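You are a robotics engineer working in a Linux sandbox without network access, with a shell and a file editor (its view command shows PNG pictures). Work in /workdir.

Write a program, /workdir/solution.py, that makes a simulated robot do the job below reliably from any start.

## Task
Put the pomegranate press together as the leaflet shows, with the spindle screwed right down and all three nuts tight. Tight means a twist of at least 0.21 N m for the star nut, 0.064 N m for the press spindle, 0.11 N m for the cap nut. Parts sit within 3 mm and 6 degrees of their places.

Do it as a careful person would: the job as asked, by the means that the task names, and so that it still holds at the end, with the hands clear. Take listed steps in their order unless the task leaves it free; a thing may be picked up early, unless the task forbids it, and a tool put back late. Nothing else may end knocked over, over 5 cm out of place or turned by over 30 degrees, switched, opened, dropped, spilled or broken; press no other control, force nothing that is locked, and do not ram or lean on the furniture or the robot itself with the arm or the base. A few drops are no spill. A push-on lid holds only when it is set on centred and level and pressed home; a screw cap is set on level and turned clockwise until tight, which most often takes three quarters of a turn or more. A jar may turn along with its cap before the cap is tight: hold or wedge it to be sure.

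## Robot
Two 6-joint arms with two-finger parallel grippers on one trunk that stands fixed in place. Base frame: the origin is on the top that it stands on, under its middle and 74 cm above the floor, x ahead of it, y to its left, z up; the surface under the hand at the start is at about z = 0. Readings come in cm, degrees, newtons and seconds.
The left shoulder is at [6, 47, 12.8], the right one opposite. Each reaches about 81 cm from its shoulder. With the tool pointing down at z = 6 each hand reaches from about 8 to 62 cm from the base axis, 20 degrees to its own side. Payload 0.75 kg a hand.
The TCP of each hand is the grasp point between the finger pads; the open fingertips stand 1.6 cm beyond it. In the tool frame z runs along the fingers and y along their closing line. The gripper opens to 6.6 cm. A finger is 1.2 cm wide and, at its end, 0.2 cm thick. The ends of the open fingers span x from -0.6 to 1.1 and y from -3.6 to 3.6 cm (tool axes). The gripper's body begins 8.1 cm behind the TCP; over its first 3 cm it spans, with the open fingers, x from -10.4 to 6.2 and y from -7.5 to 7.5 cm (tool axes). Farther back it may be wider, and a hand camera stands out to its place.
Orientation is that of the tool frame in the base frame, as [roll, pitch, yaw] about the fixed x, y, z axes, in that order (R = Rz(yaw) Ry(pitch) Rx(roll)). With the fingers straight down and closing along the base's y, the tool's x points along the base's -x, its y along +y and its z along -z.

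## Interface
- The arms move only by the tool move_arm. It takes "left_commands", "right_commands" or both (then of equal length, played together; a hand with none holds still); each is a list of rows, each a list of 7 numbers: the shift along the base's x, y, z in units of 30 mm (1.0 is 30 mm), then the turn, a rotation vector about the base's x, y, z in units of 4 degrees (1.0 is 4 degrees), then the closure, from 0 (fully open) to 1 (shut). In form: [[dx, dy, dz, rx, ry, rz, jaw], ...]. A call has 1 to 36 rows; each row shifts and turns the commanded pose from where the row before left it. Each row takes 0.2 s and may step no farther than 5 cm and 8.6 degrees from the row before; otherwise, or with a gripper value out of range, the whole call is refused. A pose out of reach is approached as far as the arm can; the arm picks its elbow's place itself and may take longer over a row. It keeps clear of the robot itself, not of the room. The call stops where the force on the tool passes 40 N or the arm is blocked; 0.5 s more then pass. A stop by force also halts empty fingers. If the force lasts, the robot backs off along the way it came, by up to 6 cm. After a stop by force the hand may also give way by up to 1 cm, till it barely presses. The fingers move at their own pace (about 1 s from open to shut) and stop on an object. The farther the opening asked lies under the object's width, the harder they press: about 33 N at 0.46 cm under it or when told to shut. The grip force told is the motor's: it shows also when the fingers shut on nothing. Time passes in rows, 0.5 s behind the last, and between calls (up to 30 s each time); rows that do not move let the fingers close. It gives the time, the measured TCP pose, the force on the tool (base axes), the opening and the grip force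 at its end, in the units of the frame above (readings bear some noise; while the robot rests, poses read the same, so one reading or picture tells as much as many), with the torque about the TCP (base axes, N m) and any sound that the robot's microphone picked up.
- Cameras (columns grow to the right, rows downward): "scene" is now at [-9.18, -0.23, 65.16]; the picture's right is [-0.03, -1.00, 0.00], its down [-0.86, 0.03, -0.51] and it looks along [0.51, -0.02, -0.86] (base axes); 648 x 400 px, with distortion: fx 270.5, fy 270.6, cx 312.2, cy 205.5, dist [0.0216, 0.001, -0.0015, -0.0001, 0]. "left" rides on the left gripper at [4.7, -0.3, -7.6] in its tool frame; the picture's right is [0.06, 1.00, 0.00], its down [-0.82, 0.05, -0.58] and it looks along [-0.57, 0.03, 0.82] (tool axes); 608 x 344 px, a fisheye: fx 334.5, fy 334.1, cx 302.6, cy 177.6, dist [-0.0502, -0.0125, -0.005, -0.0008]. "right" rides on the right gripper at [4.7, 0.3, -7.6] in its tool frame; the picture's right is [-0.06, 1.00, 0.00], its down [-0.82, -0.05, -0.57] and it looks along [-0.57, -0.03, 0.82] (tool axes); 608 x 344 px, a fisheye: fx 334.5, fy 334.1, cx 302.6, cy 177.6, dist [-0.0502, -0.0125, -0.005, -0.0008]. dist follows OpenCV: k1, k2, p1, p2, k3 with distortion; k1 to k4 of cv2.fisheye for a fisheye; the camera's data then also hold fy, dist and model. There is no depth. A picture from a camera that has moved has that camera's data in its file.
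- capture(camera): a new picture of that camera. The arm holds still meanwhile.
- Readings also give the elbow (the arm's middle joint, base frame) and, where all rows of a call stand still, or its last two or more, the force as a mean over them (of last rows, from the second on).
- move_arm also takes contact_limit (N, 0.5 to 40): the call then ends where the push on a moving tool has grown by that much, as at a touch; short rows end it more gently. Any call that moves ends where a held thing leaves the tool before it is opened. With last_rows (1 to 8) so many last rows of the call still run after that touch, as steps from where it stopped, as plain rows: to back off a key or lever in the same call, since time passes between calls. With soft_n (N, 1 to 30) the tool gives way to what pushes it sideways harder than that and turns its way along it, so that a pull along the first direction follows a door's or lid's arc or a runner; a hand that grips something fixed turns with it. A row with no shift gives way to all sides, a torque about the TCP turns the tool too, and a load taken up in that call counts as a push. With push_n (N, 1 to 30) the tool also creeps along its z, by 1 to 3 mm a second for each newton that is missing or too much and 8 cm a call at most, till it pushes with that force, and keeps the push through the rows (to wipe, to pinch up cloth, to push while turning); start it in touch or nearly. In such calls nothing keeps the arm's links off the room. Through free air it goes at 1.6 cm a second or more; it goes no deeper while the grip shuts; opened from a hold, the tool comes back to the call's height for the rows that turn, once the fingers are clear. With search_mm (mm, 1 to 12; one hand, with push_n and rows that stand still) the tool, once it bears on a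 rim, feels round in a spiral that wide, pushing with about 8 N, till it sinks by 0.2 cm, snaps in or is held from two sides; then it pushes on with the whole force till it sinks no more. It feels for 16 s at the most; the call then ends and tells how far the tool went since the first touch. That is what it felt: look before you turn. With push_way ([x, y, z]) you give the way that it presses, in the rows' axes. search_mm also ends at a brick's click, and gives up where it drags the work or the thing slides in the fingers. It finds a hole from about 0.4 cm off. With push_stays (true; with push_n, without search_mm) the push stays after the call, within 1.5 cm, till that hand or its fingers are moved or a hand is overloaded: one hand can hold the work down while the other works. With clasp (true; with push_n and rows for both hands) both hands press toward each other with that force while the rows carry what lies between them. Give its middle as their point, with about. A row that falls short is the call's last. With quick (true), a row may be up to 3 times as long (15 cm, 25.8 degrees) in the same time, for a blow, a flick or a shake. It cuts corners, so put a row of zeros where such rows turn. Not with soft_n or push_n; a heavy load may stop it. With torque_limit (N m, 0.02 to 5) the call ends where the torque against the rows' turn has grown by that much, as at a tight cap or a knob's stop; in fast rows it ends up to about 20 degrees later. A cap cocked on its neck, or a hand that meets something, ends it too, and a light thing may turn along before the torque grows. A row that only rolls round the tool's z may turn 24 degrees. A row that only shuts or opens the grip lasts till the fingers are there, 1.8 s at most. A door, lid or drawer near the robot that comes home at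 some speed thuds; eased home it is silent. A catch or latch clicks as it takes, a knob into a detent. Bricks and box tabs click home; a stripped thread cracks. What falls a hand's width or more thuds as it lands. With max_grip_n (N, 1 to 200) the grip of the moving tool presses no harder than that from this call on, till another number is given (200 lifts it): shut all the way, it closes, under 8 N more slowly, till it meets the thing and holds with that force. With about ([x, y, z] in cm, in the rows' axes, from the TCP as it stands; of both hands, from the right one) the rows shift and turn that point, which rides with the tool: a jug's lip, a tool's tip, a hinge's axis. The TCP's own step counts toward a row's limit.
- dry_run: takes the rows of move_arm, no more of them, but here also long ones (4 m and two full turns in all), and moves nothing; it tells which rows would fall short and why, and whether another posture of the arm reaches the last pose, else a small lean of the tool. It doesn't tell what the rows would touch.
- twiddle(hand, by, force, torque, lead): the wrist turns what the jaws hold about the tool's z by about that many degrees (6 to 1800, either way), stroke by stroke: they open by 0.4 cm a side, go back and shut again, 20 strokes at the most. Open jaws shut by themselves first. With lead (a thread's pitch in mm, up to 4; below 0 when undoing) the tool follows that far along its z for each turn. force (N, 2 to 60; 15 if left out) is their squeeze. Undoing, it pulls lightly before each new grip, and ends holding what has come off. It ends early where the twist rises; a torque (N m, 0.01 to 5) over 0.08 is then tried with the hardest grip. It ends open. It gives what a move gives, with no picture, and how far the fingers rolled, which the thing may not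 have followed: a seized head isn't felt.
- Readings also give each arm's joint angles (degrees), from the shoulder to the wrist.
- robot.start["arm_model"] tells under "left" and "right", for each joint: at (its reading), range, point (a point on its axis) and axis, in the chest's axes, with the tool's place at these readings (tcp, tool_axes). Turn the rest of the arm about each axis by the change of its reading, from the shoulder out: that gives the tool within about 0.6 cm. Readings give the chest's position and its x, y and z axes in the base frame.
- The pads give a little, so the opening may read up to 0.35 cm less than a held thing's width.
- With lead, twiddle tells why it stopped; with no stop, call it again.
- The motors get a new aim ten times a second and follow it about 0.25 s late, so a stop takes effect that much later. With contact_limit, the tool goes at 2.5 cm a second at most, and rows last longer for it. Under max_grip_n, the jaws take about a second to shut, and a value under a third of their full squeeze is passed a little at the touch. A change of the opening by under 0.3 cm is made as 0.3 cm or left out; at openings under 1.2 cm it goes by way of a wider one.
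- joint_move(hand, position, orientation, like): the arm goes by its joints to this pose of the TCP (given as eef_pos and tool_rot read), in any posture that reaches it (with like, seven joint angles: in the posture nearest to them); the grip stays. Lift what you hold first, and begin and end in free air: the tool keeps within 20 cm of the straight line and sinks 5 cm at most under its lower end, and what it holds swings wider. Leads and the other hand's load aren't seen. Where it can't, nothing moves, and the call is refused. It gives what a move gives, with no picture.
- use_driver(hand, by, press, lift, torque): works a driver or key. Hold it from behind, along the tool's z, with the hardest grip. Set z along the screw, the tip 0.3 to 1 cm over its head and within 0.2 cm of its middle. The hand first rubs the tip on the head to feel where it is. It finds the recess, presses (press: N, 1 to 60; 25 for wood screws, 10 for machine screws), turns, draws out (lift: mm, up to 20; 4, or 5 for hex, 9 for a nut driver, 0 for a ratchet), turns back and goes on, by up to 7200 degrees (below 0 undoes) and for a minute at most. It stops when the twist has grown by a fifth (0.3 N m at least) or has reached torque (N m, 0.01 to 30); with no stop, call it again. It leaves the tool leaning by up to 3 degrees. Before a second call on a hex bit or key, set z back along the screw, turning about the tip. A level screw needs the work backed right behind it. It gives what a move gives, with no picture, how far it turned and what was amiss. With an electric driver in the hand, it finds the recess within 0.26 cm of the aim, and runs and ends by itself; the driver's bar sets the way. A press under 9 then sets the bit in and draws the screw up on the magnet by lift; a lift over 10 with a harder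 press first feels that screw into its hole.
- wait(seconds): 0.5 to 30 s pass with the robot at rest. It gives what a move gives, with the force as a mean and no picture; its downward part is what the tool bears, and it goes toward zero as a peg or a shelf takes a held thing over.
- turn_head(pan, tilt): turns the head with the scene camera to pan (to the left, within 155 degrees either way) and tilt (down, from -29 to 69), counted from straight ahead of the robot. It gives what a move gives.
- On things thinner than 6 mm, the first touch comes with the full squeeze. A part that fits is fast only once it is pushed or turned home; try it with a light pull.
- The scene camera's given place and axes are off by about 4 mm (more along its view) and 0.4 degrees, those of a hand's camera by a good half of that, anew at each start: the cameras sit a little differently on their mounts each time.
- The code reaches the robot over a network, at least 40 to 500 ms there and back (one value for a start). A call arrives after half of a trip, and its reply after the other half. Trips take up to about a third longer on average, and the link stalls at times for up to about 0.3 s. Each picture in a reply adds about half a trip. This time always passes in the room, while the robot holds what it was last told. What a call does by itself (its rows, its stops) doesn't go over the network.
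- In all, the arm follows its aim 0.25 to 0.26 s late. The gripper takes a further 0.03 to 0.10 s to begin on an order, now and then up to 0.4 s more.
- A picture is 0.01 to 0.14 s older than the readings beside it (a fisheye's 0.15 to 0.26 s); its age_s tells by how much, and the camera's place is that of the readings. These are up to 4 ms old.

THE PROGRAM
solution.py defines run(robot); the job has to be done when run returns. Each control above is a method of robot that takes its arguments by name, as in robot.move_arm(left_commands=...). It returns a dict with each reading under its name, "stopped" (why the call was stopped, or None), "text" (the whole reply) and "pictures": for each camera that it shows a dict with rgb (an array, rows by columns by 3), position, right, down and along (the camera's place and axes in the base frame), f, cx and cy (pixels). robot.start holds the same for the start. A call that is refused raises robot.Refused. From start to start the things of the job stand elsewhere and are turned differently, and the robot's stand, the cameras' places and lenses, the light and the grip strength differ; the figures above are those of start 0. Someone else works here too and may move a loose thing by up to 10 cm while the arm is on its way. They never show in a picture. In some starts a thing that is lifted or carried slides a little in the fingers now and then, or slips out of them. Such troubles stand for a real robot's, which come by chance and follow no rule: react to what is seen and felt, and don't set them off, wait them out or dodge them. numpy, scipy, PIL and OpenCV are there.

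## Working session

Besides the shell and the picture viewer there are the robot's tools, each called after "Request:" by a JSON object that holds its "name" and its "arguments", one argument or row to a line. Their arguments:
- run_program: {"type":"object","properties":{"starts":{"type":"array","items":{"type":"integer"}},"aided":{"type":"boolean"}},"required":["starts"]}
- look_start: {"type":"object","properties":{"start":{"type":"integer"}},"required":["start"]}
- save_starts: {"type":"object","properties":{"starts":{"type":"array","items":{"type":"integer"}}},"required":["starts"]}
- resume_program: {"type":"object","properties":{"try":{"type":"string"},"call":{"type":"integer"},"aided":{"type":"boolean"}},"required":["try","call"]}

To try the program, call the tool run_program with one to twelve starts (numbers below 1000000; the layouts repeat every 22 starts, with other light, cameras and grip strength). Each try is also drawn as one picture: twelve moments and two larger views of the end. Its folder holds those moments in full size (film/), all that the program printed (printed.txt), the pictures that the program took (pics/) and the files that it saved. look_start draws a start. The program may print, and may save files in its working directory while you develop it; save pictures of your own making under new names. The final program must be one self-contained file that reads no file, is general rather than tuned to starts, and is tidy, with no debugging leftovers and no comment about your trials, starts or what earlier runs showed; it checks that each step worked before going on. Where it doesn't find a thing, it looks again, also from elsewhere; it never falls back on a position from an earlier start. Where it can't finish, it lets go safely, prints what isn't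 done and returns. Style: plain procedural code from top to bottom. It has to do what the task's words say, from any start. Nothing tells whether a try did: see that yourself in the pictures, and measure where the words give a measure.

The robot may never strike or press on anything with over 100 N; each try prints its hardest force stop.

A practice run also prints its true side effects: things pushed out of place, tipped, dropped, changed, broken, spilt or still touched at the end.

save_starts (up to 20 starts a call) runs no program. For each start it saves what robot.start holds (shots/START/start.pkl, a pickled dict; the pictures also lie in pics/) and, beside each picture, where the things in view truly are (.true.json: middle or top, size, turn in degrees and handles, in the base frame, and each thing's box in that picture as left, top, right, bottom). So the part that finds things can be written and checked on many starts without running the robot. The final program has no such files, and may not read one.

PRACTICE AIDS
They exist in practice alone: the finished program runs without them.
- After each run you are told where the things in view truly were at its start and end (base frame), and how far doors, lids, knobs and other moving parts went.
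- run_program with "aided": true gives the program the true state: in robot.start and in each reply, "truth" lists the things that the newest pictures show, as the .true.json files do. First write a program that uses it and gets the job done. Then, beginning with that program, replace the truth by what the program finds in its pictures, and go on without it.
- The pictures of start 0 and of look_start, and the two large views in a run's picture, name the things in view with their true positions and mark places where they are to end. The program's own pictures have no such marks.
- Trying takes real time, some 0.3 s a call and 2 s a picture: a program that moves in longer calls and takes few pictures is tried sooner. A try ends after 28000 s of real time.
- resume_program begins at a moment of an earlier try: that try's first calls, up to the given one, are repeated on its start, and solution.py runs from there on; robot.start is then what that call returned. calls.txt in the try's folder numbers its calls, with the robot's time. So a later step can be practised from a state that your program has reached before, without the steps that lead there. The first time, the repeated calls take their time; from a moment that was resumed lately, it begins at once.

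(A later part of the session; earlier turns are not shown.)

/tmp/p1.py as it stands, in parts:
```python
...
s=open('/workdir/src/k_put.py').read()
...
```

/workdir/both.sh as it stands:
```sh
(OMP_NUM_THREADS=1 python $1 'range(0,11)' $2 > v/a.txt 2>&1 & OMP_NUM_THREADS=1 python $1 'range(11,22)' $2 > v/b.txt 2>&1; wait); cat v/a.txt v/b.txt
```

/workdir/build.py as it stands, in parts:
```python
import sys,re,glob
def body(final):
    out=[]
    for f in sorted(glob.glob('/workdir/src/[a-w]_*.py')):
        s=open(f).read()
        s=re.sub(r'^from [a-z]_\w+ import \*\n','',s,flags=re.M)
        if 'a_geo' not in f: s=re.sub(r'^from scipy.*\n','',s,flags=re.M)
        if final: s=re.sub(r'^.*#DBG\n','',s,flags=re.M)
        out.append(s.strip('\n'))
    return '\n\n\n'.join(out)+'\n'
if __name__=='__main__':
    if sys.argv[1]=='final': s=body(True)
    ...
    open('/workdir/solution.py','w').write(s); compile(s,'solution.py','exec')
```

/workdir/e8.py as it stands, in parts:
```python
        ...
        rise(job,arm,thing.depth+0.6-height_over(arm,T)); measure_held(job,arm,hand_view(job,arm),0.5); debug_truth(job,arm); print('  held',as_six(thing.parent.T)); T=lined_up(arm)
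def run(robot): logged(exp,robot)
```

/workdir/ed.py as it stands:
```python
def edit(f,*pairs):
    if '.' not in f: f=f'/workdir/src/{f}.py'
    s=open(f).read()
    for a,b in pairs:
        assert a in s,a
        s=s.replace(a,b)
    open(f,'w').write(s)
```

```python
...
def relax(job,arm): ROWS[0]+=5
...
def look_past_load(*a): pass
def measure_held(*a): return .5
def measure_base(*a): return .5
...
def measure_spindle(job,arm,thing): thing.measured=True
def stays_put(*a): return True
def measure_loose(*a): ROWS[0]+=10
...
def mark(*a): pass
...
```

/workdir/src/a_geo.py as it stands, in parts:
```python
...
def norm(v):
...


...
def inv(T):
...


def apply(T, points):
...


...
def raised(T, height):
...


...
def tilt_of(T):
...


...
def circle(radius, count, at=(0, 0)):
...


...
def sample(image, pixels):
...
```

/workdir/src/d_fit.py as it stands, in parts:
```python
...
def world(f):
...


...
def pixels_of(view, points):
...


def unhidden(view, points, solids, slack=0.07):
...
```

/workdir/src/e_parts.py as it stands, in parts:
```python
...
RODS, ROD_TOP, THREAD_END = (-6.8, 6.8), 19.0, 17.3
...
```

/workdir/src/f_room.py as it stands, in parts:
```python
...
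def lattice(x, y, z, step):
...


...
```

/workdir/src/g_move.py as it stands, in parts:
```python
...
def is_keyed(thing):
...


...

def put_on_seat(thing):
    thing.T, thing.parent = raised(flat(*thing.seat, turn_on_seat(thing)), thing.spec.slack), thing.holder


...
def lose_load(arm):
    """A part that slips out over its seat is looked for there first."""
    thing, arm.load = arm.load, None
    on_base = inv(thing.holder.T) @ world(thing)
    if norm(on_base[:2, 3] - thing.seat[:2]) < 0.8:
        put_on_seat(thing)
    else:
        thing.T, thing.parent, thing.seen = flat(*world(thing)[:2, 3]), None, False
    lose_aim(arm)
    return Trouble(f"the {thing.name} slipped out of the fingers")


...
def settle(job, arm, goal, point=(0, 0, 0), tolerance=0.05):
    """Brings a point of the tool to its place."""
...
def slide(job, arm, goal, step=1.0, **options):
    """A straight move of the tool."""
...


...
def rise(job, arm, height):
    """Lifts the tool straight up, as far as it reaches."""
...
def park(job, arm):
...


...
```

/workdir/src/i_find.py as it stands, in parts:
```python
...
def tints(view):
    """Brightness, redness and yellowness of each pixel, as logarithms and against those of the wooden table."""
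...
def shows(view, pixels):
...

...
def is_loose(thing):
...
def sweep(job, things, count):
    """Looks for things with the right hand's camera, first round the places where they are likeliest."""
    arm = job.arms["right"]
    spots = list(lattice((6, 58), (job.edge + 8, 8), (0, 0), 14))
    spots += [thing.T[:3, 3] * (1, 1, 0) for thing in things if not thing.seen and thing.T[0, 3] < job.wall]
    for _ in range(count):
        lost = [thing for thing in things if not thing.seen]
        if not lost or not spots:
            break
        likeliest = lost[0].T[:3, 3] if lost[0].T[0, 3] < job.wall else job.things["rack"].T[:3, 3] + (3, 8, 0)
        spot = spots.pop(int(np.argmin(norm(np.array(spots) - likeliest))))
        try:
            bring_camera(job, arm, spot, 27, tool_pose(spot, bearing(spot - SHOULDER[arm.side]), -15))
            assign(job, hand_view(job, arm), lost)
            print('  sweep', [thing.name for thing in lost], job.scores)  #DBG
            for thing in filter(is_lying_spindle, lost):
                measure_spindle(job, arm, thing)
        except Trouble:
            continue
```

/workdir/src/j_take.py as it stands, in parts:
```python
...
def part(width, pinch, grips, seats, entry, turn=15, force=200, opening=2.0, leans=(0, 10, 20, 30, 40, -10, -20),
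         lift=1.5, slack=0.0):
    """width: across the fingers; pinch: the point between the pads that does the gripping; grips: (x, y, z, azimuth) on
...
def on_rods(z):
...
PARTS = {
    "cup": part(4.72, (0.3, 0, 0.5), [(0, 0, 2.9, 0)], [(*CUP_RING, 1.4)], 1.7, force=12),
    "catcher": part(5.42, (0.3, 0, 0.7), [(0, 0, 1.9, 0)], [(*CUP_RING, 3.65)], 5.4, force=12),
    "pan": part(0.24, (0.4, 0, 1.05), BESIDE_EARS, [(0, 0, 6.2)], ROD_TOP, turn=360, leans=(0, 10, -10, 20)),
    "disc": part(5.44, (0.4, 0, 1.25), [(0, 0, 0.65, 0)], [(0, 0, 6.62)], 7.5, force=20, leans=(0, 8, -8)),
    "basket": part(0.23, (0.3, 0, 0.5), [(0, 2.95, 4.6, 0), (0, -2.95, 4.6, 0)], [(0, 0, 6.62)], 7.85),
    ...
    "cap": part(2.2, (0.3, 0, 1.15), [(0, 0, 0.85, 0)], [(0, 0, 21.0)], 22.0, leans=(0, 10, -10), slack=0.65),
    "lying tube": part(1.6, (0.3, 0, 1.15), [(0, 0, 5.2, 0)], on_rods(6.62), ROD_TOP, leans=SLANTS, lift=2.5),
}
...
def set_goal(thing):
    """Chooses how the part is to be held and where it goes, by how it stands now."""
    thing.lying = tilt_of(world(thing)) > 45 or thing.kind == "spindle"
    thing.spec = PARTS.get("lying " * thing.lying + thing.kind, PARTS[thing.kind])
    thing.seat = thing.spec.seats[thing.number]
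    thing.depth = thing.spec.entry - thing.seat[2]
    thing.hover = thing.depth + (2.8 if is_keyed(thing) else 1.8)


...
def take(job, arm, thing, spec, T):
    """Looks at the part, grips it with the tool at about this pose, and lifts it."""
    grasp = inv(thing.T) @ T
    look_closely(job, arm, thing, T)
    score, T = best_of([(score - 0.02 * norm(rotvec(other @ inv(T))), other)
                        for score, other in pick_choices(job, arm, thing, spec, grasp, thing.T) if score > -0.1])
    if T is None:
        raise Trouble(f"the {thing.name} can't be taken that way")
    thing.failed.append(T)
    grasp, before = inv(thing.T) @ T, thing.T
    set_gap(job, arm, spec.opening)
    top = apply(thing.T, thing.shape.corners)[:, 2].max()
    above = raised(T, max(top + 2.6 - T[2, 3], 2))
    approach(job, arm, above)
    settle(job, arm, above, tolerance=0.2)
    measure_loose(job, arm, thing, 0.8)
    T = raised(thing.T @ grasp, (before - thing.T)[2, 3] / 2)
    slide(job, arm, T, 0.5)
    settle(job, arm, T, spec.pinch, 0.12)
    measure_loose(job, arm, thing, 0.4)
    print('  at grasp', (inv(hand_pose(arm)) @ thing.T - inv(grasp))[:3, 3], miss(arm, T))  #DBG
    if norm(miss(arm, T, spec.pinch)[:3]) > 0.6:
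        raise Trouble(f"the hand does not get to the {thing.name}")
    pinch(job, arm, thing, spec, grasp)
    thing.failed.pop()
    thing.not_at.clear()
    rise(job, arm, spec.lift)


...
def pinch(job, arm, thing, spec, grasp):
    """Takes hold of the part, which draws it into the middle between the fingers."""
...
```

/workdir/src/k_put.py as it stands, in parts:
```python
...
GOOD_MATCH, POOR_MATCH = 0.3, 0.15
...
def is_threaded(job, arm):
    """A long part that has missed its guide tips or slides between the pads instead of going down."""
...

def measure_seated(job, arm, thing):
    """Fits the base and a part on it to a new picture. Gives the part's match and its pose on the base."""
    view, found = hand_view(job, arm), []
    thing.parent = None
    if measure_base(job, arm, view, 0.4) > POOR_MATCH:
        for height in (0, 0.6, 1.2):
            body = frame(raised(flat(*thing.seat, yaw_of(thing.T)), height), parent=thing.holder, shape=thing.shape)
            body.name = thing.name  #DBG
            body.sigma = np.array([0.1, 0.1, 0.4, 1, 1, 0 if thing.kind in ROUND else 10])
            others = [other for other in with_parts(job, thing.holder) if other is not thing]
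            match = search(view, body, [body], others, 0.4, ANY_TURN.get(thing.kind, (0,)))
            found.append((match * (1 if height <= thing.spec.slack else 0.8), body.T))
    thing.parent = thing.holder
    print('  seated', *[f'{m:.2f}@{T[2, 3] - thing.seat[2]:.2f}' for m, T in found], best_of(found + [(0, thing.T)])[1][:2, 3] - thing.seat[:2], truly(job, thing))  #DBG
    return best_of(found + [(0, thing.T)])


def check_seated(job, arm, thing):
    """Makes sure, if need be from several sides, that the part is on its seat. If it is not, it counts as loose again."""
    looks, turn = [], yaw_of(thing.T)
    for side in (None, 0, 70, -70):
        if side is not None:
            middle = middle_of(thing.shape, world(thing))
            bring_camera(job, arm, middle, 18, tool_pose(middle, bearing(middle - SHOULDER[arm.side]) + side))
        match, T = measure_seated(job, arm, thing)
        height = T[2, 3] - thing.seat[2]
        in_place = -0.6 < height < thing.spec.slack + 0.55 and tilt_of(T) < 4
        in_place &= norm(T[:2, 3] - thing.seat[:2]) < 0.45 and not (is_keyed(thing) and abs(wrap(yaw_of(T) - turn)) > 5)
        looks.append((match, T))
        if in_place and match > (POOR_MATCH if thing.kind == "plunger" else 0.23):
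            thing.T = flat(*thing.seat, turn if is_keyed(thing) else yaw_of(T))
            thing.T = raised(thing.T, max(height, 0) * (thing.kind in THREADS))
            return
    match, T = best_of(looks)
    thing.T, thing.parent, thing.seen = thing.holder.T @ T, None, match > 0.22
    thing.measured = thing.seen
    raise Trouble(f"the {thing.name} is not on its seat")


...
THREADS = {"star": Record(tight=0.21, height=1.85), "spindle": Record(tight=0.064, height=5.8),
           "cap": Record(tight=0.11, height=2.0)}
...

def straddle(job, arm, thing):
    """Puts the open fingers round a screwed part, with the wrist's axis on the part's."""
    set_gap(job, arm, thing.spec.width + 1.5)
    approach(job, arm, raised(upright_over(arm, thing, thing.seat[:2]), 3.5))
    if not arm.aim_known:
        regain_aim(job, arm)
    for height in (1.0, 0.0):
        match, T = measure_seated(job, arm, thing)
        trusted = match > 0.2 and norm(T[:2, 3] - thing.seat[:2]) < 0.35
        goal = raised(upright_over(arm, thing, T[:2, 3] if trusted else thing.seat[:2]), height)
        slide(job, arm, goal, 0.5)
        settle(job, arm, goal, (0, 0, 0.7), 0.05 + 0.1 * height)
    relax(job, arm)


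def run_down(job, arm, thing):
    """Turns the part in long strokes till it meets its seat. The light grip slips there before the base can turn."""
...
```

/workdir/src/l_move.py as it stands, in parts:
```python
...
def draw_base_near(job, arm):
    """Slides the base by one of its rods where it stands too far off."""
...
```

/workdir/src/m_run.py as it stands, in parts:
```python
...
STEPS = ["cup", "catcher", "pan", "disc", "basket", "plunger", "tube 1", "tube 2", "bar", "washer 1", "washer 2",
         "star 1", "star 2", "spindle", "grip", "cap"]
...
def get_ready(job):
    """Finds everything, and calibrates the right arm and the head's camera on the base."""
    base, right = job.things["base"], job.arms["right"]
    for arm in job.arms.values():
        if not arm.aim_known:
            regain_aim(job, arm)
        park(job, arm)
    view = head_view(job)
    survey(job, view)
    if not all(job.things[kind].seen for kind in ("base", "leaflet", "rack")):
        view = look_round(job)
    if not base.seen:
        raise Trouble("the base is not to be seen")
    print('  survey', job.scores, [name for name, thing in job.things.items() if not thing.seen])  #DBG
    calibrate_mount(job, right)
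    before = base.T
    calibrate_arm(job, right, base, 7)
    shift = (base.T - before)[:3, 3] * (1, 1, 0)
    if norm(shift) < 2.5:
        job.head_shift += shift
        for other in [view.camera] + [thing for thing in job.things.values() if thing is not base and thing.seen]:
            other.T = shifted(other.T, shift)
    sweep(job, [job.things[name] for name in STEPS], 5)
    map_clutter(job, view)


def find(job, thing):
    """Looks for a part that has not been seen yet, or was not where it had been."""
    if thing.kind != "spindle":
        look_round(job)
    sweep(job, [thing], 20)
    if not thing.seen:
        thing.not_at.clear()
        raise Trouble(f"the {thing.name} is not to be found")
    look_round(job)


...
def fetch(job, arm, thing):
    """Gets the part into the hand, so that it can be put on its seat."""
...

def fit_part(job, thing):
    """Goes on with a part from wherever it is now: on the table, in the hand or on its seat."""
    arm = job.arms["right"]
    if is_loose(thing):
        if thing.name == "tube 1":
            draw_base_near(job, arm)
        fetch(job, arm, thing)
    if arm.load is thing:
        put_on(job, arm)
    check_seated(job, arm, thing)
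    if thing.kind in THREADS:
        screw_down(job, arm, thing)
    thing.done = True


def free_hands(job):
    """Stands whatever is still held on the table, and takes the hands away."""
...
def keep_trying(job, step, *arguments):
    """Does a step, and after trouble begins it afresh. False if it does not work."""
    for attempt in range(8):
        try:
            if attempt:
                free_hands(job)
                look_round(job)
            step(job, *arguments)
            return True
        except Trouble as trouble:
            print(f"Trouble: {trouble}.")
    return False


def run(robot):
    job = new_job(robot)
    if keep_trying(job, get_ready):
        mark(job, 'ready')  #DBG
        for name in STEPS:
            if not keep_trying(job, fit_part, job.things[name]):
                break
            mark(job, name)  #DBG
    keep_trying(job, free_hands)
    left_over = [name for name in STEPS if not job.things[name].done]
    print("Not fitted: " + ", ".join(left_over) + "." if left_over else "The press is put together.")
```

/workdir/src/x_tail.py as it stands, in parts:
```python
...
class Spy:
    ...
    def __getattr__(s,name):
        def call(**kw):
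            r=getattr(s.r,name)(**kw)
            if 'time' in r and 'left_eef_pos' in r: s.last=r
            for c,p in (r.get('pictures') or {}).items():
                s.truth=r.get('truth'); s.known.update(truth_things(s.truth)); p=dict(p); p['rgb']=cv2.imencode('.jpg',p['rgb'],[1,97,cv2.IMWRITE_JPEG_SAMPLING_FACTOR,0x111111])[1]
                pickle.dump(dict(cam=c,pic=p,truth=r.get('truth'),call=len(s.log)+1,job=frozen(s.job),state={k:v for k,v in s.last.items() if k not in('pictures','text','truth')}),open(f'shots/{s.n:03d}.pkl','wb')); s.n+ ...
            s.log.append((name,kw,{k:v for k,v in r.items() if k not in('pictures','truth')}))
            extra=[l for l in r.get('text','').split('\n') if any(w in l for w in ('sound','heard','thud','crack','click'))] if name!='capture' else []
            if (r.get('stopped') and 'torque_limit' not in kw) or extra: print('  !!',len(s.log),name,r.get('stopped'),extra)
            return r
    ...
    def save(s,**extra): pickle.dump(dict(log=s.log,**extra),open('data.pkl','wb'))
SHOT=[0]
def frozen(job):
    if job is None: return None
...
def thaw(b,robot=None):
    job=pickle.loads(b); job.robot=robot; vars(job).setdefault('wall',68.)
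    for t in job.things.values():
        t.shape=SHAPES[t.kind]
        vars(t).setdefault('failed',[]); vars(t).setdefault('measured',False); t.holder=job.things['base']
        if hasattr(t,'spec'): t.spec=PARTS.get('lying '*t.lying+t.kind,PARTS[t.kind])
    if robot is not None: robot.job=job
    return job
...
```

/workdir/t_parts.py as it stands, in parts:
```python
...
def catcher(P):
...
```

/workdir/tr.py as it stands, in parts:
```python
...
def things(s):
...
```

```bash
cd /workdir && cat > /tmp/p2.py <<'EOF'
exec(open('/workdir/ed.py').read())
edit('k_put',
('''def measure_seated(job, arm, thing):''','''def shows_plunger(view, plunger, others):
    """The plunger's edges are faint, but its black is easily told from the white disc under it."""
    points = apply(world(plunger), np.c_[np.r_[circle(0.5, 8), circle(1.8, 16)], [5.8] * 8 + [0.45] * 16])
    pixels = pixels_of(view, points)
    pixels = pixels[shows(view, pixels) & unhidden(view, points, others + [plunger])]
    return len(pixels) > 3 and np.median(sample(tints(view), pixels)[:, 0]) < -0.7


def measure_seated(job, arm, thing):'''),
('''            found.append((match * (1 if height <=''','''            if thing.kind == "plunger":
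                match += 0.1 if shows_plunger(view, body, others) else -0.1
            found.append((match * (1 if height <='''),
('''if in_place and match > (POOR_MATCH if thing.kind == "plunger" else 0.23):''','''if in_place and match > 0.23:'''),
('''    thing.measured = thing.seen
''','''    thing.measured, thing.done = thing.seen, False
'''),
('''    """Puts the open fingers round a screwed part, with the wrist's axis on the part's."""''',
'''    """Puts the open fingers round a screwed part, with the wrist's axis on the part's. Gives its height over its seat."""'''),
('''        settle(job, arm, goal, (0, 0, 0.7), 0.05 + 0.1 * height)
    relax(job, arm)
''','''        settle(job, arm, goal, (0, 0, 0.7), 0.05 + 0.1 * height)
        heights += [T[2, 3] - thing.seat[2]] * bool(trusted)
    relax(job, arm)
    return min(heights, default=0.0)
'''),
('''    for height in (1.0, 0.0):
        match, T = measure_seated''','''    heights = []
    for height in (1.0, 0.0):
        match, T = measure_seated'''),
('''        straddle(job, arm, thing)
        if snug:
''','''        height = straddle(job, arm, thing)
        snug = snug and height < 0.4
        if snug:
'''),
)
edit('j_take',
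('''    "lying tube": part(''','''    "loose washer": part(1.6, (0.45, 0, 1.3), [(0, 0, 0.55, 0)], on_rods(17.5), ROD_TOP, opening=1.2, leans=(0,), slack=0.6),
    "lying tube": part('''),
('''    thing.spec = PARTS.get("lying " * thing.lying + thing.kind, PARTS[thing.kind])
''','''    state = "lying " if thing.lying else "" if thing.racked else "loose "
    thing.spec = PARTS.get(state + thing.kind, PARTS[thing.kind])
'''),
('''    pinch(job, arm, thing, spec, grasp)
''','''    if spec is PARTS["loose washer"]:
        slide(job, arm, raised(T, -0.55), 0.15, free=False)
    lift = thing.spec.entry + 1 - thing.T[2, 3] if is_over_seat(thing) and thing.T[2, 3] > 1 else spec.lift
    pinch(job, arm, thing, spec, grasp)
'''),
('    rise(job, arm, spec.lift)\n','    rise(job, arm, max(lift, spec.lift))\n'),
)
edit('g_move',
('''def put_on_seat(thing):''','''def is_over_seat(thing):
    return norm((inv(thing.holder.T) @ world(thing))[:2, 3] - thing.seat[:2]) < 0.8


def put_on_seat(thing):'''),
('''    on_base = inv(thing.holder.T) @ world(thing)
    if norm(on_base[:2, 3] - thing.seat[:2]) < 0.8:
''','''    if is_over_seat(thing):
'''))
edit('m_run',
('''def fit_part(job, thing):''','''def take_off(job, arm, thing):
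    """Takes a part that is in the way off the base again, and stands it on the table."""
    thing.T, thing.parent, thing.measured, thing.done = world(thing), None, True, False
    fetch(job, arm, thing)
    free_hands(job)


def fit_part(job, thing):'''),
('''    arm = job.arms["right"]
    if is_loose(thing):
        if thing.name == "tube 1":
            draw_base_near(job, arm)
''','''    arm, catcher, pan = job.arms["right"], job.things["catcher"], job.things["pan"]
    if is_loose(thing):
        if thing is catcher and pan.seen and world(pan)[2, 3] > 3:
            take_off(job, arm, pan)
        if thing.name == "tube 1":
            draw_base_near(job, arm)
'''),
('''    if thing.kind in THREADS:
        screw_down''','''    if thing is pan and catcher.done:
        check_seated(job, arm, catcher)
    if thing.kind in THREADS:
        screw_down'''),
('''        for name in STEPS:
            if not keep_trying(job, fit_part, job.things[name]):
                break
            mark(job, name)  #DBG
    keep_trying(job, free_hands)
    left_over = [name for name in STEPS if not job.things[name].done]
    print("Not fitted: " + ", ".join(left_over) + "." if left_over else "The press is put together.")''',
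'''        for _ in range(len(STEPS) + 6):
            step = left_over(job)[:1]  #DBG
            if not left_over(job) or not keep_trying(job, fit_part, job.things[left_over(job)[0]]):
                break
            mark(job, step[0])  #DBG
    keep_trying(job, free_hands)
    print("Not fitted: " + ", ".join(left_over(job)) + "." if left_over(job) else "The press is put together.")'''),
('''def run(robot):''','''def left_over(job):
    return [name for name in STEPS if not job.things[name].done]


def run(robot):'''),
('''            print(f"Trouble: {trouble}.")
''','''            print(f"Trouble: {trouble}.")
            debug_trouble(job, *arguments)  #DBG
'''),
)
edit('i_find',
('''    """Looks for things with the right hand's camera, first round the places where they are likeliest."""
    arm = job.arms["right"]
    spots = list(lattice((6, 58), (job.edge + 8, 8), (0, 0), 14))
''','''    """Looks for things with the hands' cameras, first round the places where they are likeliest."""
    spots = [*lattice((6, 60), (job.edge + 8, 8), (0, 0), 14), *lattice((20, 60), (20, 34), (0, 0), 14)]
'''),
('''        spot = spots.pop(int(np.argmin(norm(np.array(spots) - likeliest))))
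        try:
''','''        spot = spots.pop(int(np.argmin(norm(np.array(spots) - likeliest))))
        arm, other = (job.arms[side] for side in ("left", "right")[::1 if spot[1] > 12 else -1])
        try:
            park(job, other)
'''),
)
edit('m_run',('sweep(job, [thing], 20)','sweep(job, [thing], 28)'),
('''    sweep(job, [job.things[name] for name in STEPS], 5)
''','''    sweep(job, [job.things[name] for name in STEPS], 5)
    park(job, job.arms["left"])
'''))
edit('x_tail',
('''            r=getattr(s.r,name)(**kw)
''','''            if s.last.get('time',0)>CAP[0]: raise SystemError('dev time cap')
            r=getattr(s.r,name)(**kw)
'''),
('SHOT=[0]\n','''SHOT=[0]; CAP=[3100]
def debug_trouble(job,th=None):
    if th is None: return
    B=job.robot.known.get('base'); n=len(job.robot.log); open(f'state_t{n}.pkl','wb').write(frozen(job))
    print('  ? call',n,'shot',SHOT[0],'t',job.reply.get('time'),'est',world(th)[:3,3],[(P[:3,3].round(1).tolist(),round(tilt_of(P))) for m,P in job.robot.known.items() if m.split()[0]==th.kind])
'''),
("th.spec=PARTS.get('lying '*t.lying+t.kind,PARTS[t.kind])" if 0 else "        if hasattr(t,'spec'): t.spec=PARTS.get('lying '*t.lying+t.kind,PARTS[t.kind])\n",
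"        if hasattr(t,'spec'): t.spec=PARTS.get('lying '*t.lying+t.kind,PARTS[t.kind]); t.hover=t.depth+(2.8 if is_keyed(t) else 1.8); vars(t).setdefault('held_match',1.)\n"))
edit('/workdir/ghost.py',('def stays_put(*a): return True','def is_threaded(*a): return True'),('def measure_held(*a): return .5','def measure_held(*a,**k): return .5'))
EOF
python /tmp/p2.py && python build.py dev && sh both.sh ghost.py
```

```text
0 19 1404 ['pan -9 l1.58(0.2 ', 'plunger -9 l2.0(1.6 ', 'spindle -9 r2.09(1.1 ', 'grip -9 r1.52(5.6 ']
1 15 1348 ['pan -0.58 l1.74(0.2 ', 'disc -9 l2.41(5.4 ', 'washer 1 0.27 r-9None ']
2 13 1264 ['grip -9 r1.43(5.6 ']
3 11 1241 ['plunger -9 l2.0(1.6 ']
4 12 1238 ['pan -9 l1.64(0.2 ']
5 24 1325 ['pan -0.6 l1.65(0.2 ', 'spindle 0.09 r2.04(1.1 ', 'grip -9 r1.74(5.6 ']
6 12 1280 ['pan -9 l1.68(0.2 ']
7 12 1315 ['disc -9 l2.41(5.4 ', 'DRAG', 'grip -9 r1.4(5.6 ']
8 14 1366 ['disc -9 l2.41(5.4 ', 'basket -9 l3.0(0.2 ', 'plunger -9 l2.0(1.6 ']
9 12 1227 ['spindle -9 r2.23(1.1 ']
10 13 1322 ['pan -9 l1.69(0.2 ', 'disc -9 l2.41(5.4 ']
11 15 1290 ['pan -9 l1.69(0.2 ', 'grip -9 r1.43(5.6 ']
12 17 1372 ['pan -9 l1.7(0.2 ', 'DRAG', 'spindle -9 r2.1(1.1 ', 'grip -9 r1.43(5.6 ']
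13 20 1479 ['pan -9 l1.72(0.2 ', 'disc -9 l2.41(5.4 ', 'plunger -9 l2.0(1.6 ', 'DRAG', 'spindle -9 r2.15(2.6 ']
14 22 1347 ['pan -0.79 l1.69(0.2 ', 'spindle 0.14 r2.29(1.1 ', 'grip -9 r1.63(5.6 ']
15 17 1450 ['pan -9 l1.66(0.2 ', 'disc -9 l2.41(5.4 ', 'plunger -9 l2.0(1.6 ', 'DRAG', 'cap -9 r1.43(2.2 ']
16 26 1447 ['pan -9 l1.7(0.2 ', 'disc -9 l2.41(5.4 ', 'plunger -9 l2.0(1.6 ', 'DRAG', 'spindle -9 r0.36(1.1 ']
17 14 1325 ['pan -0.58 l1.69(0.2 ', 'disc -9 l2.41(5.4 ']
18 14 1383 ['pan -9 l1.69(0.2 ', 'disc -9 l2.41(5.4 ', 'DRAG', 'grip -9 r1.42(5.6 ']
19 12 1329 ['pan -9 l1.68(0.2 ', 'disc -9 l2.41(5.4 ']
20 16 1424 ['pan -9 l1.67(0.2 ', 'disc -9 l2.41(5.4 ', 'DRAG', 'spindle -9 r2.17(2.6 ']
21 12 1295 ['disc -9 l2.41(5.4 ', 'cap -9 r1.12(2.2 ']
```

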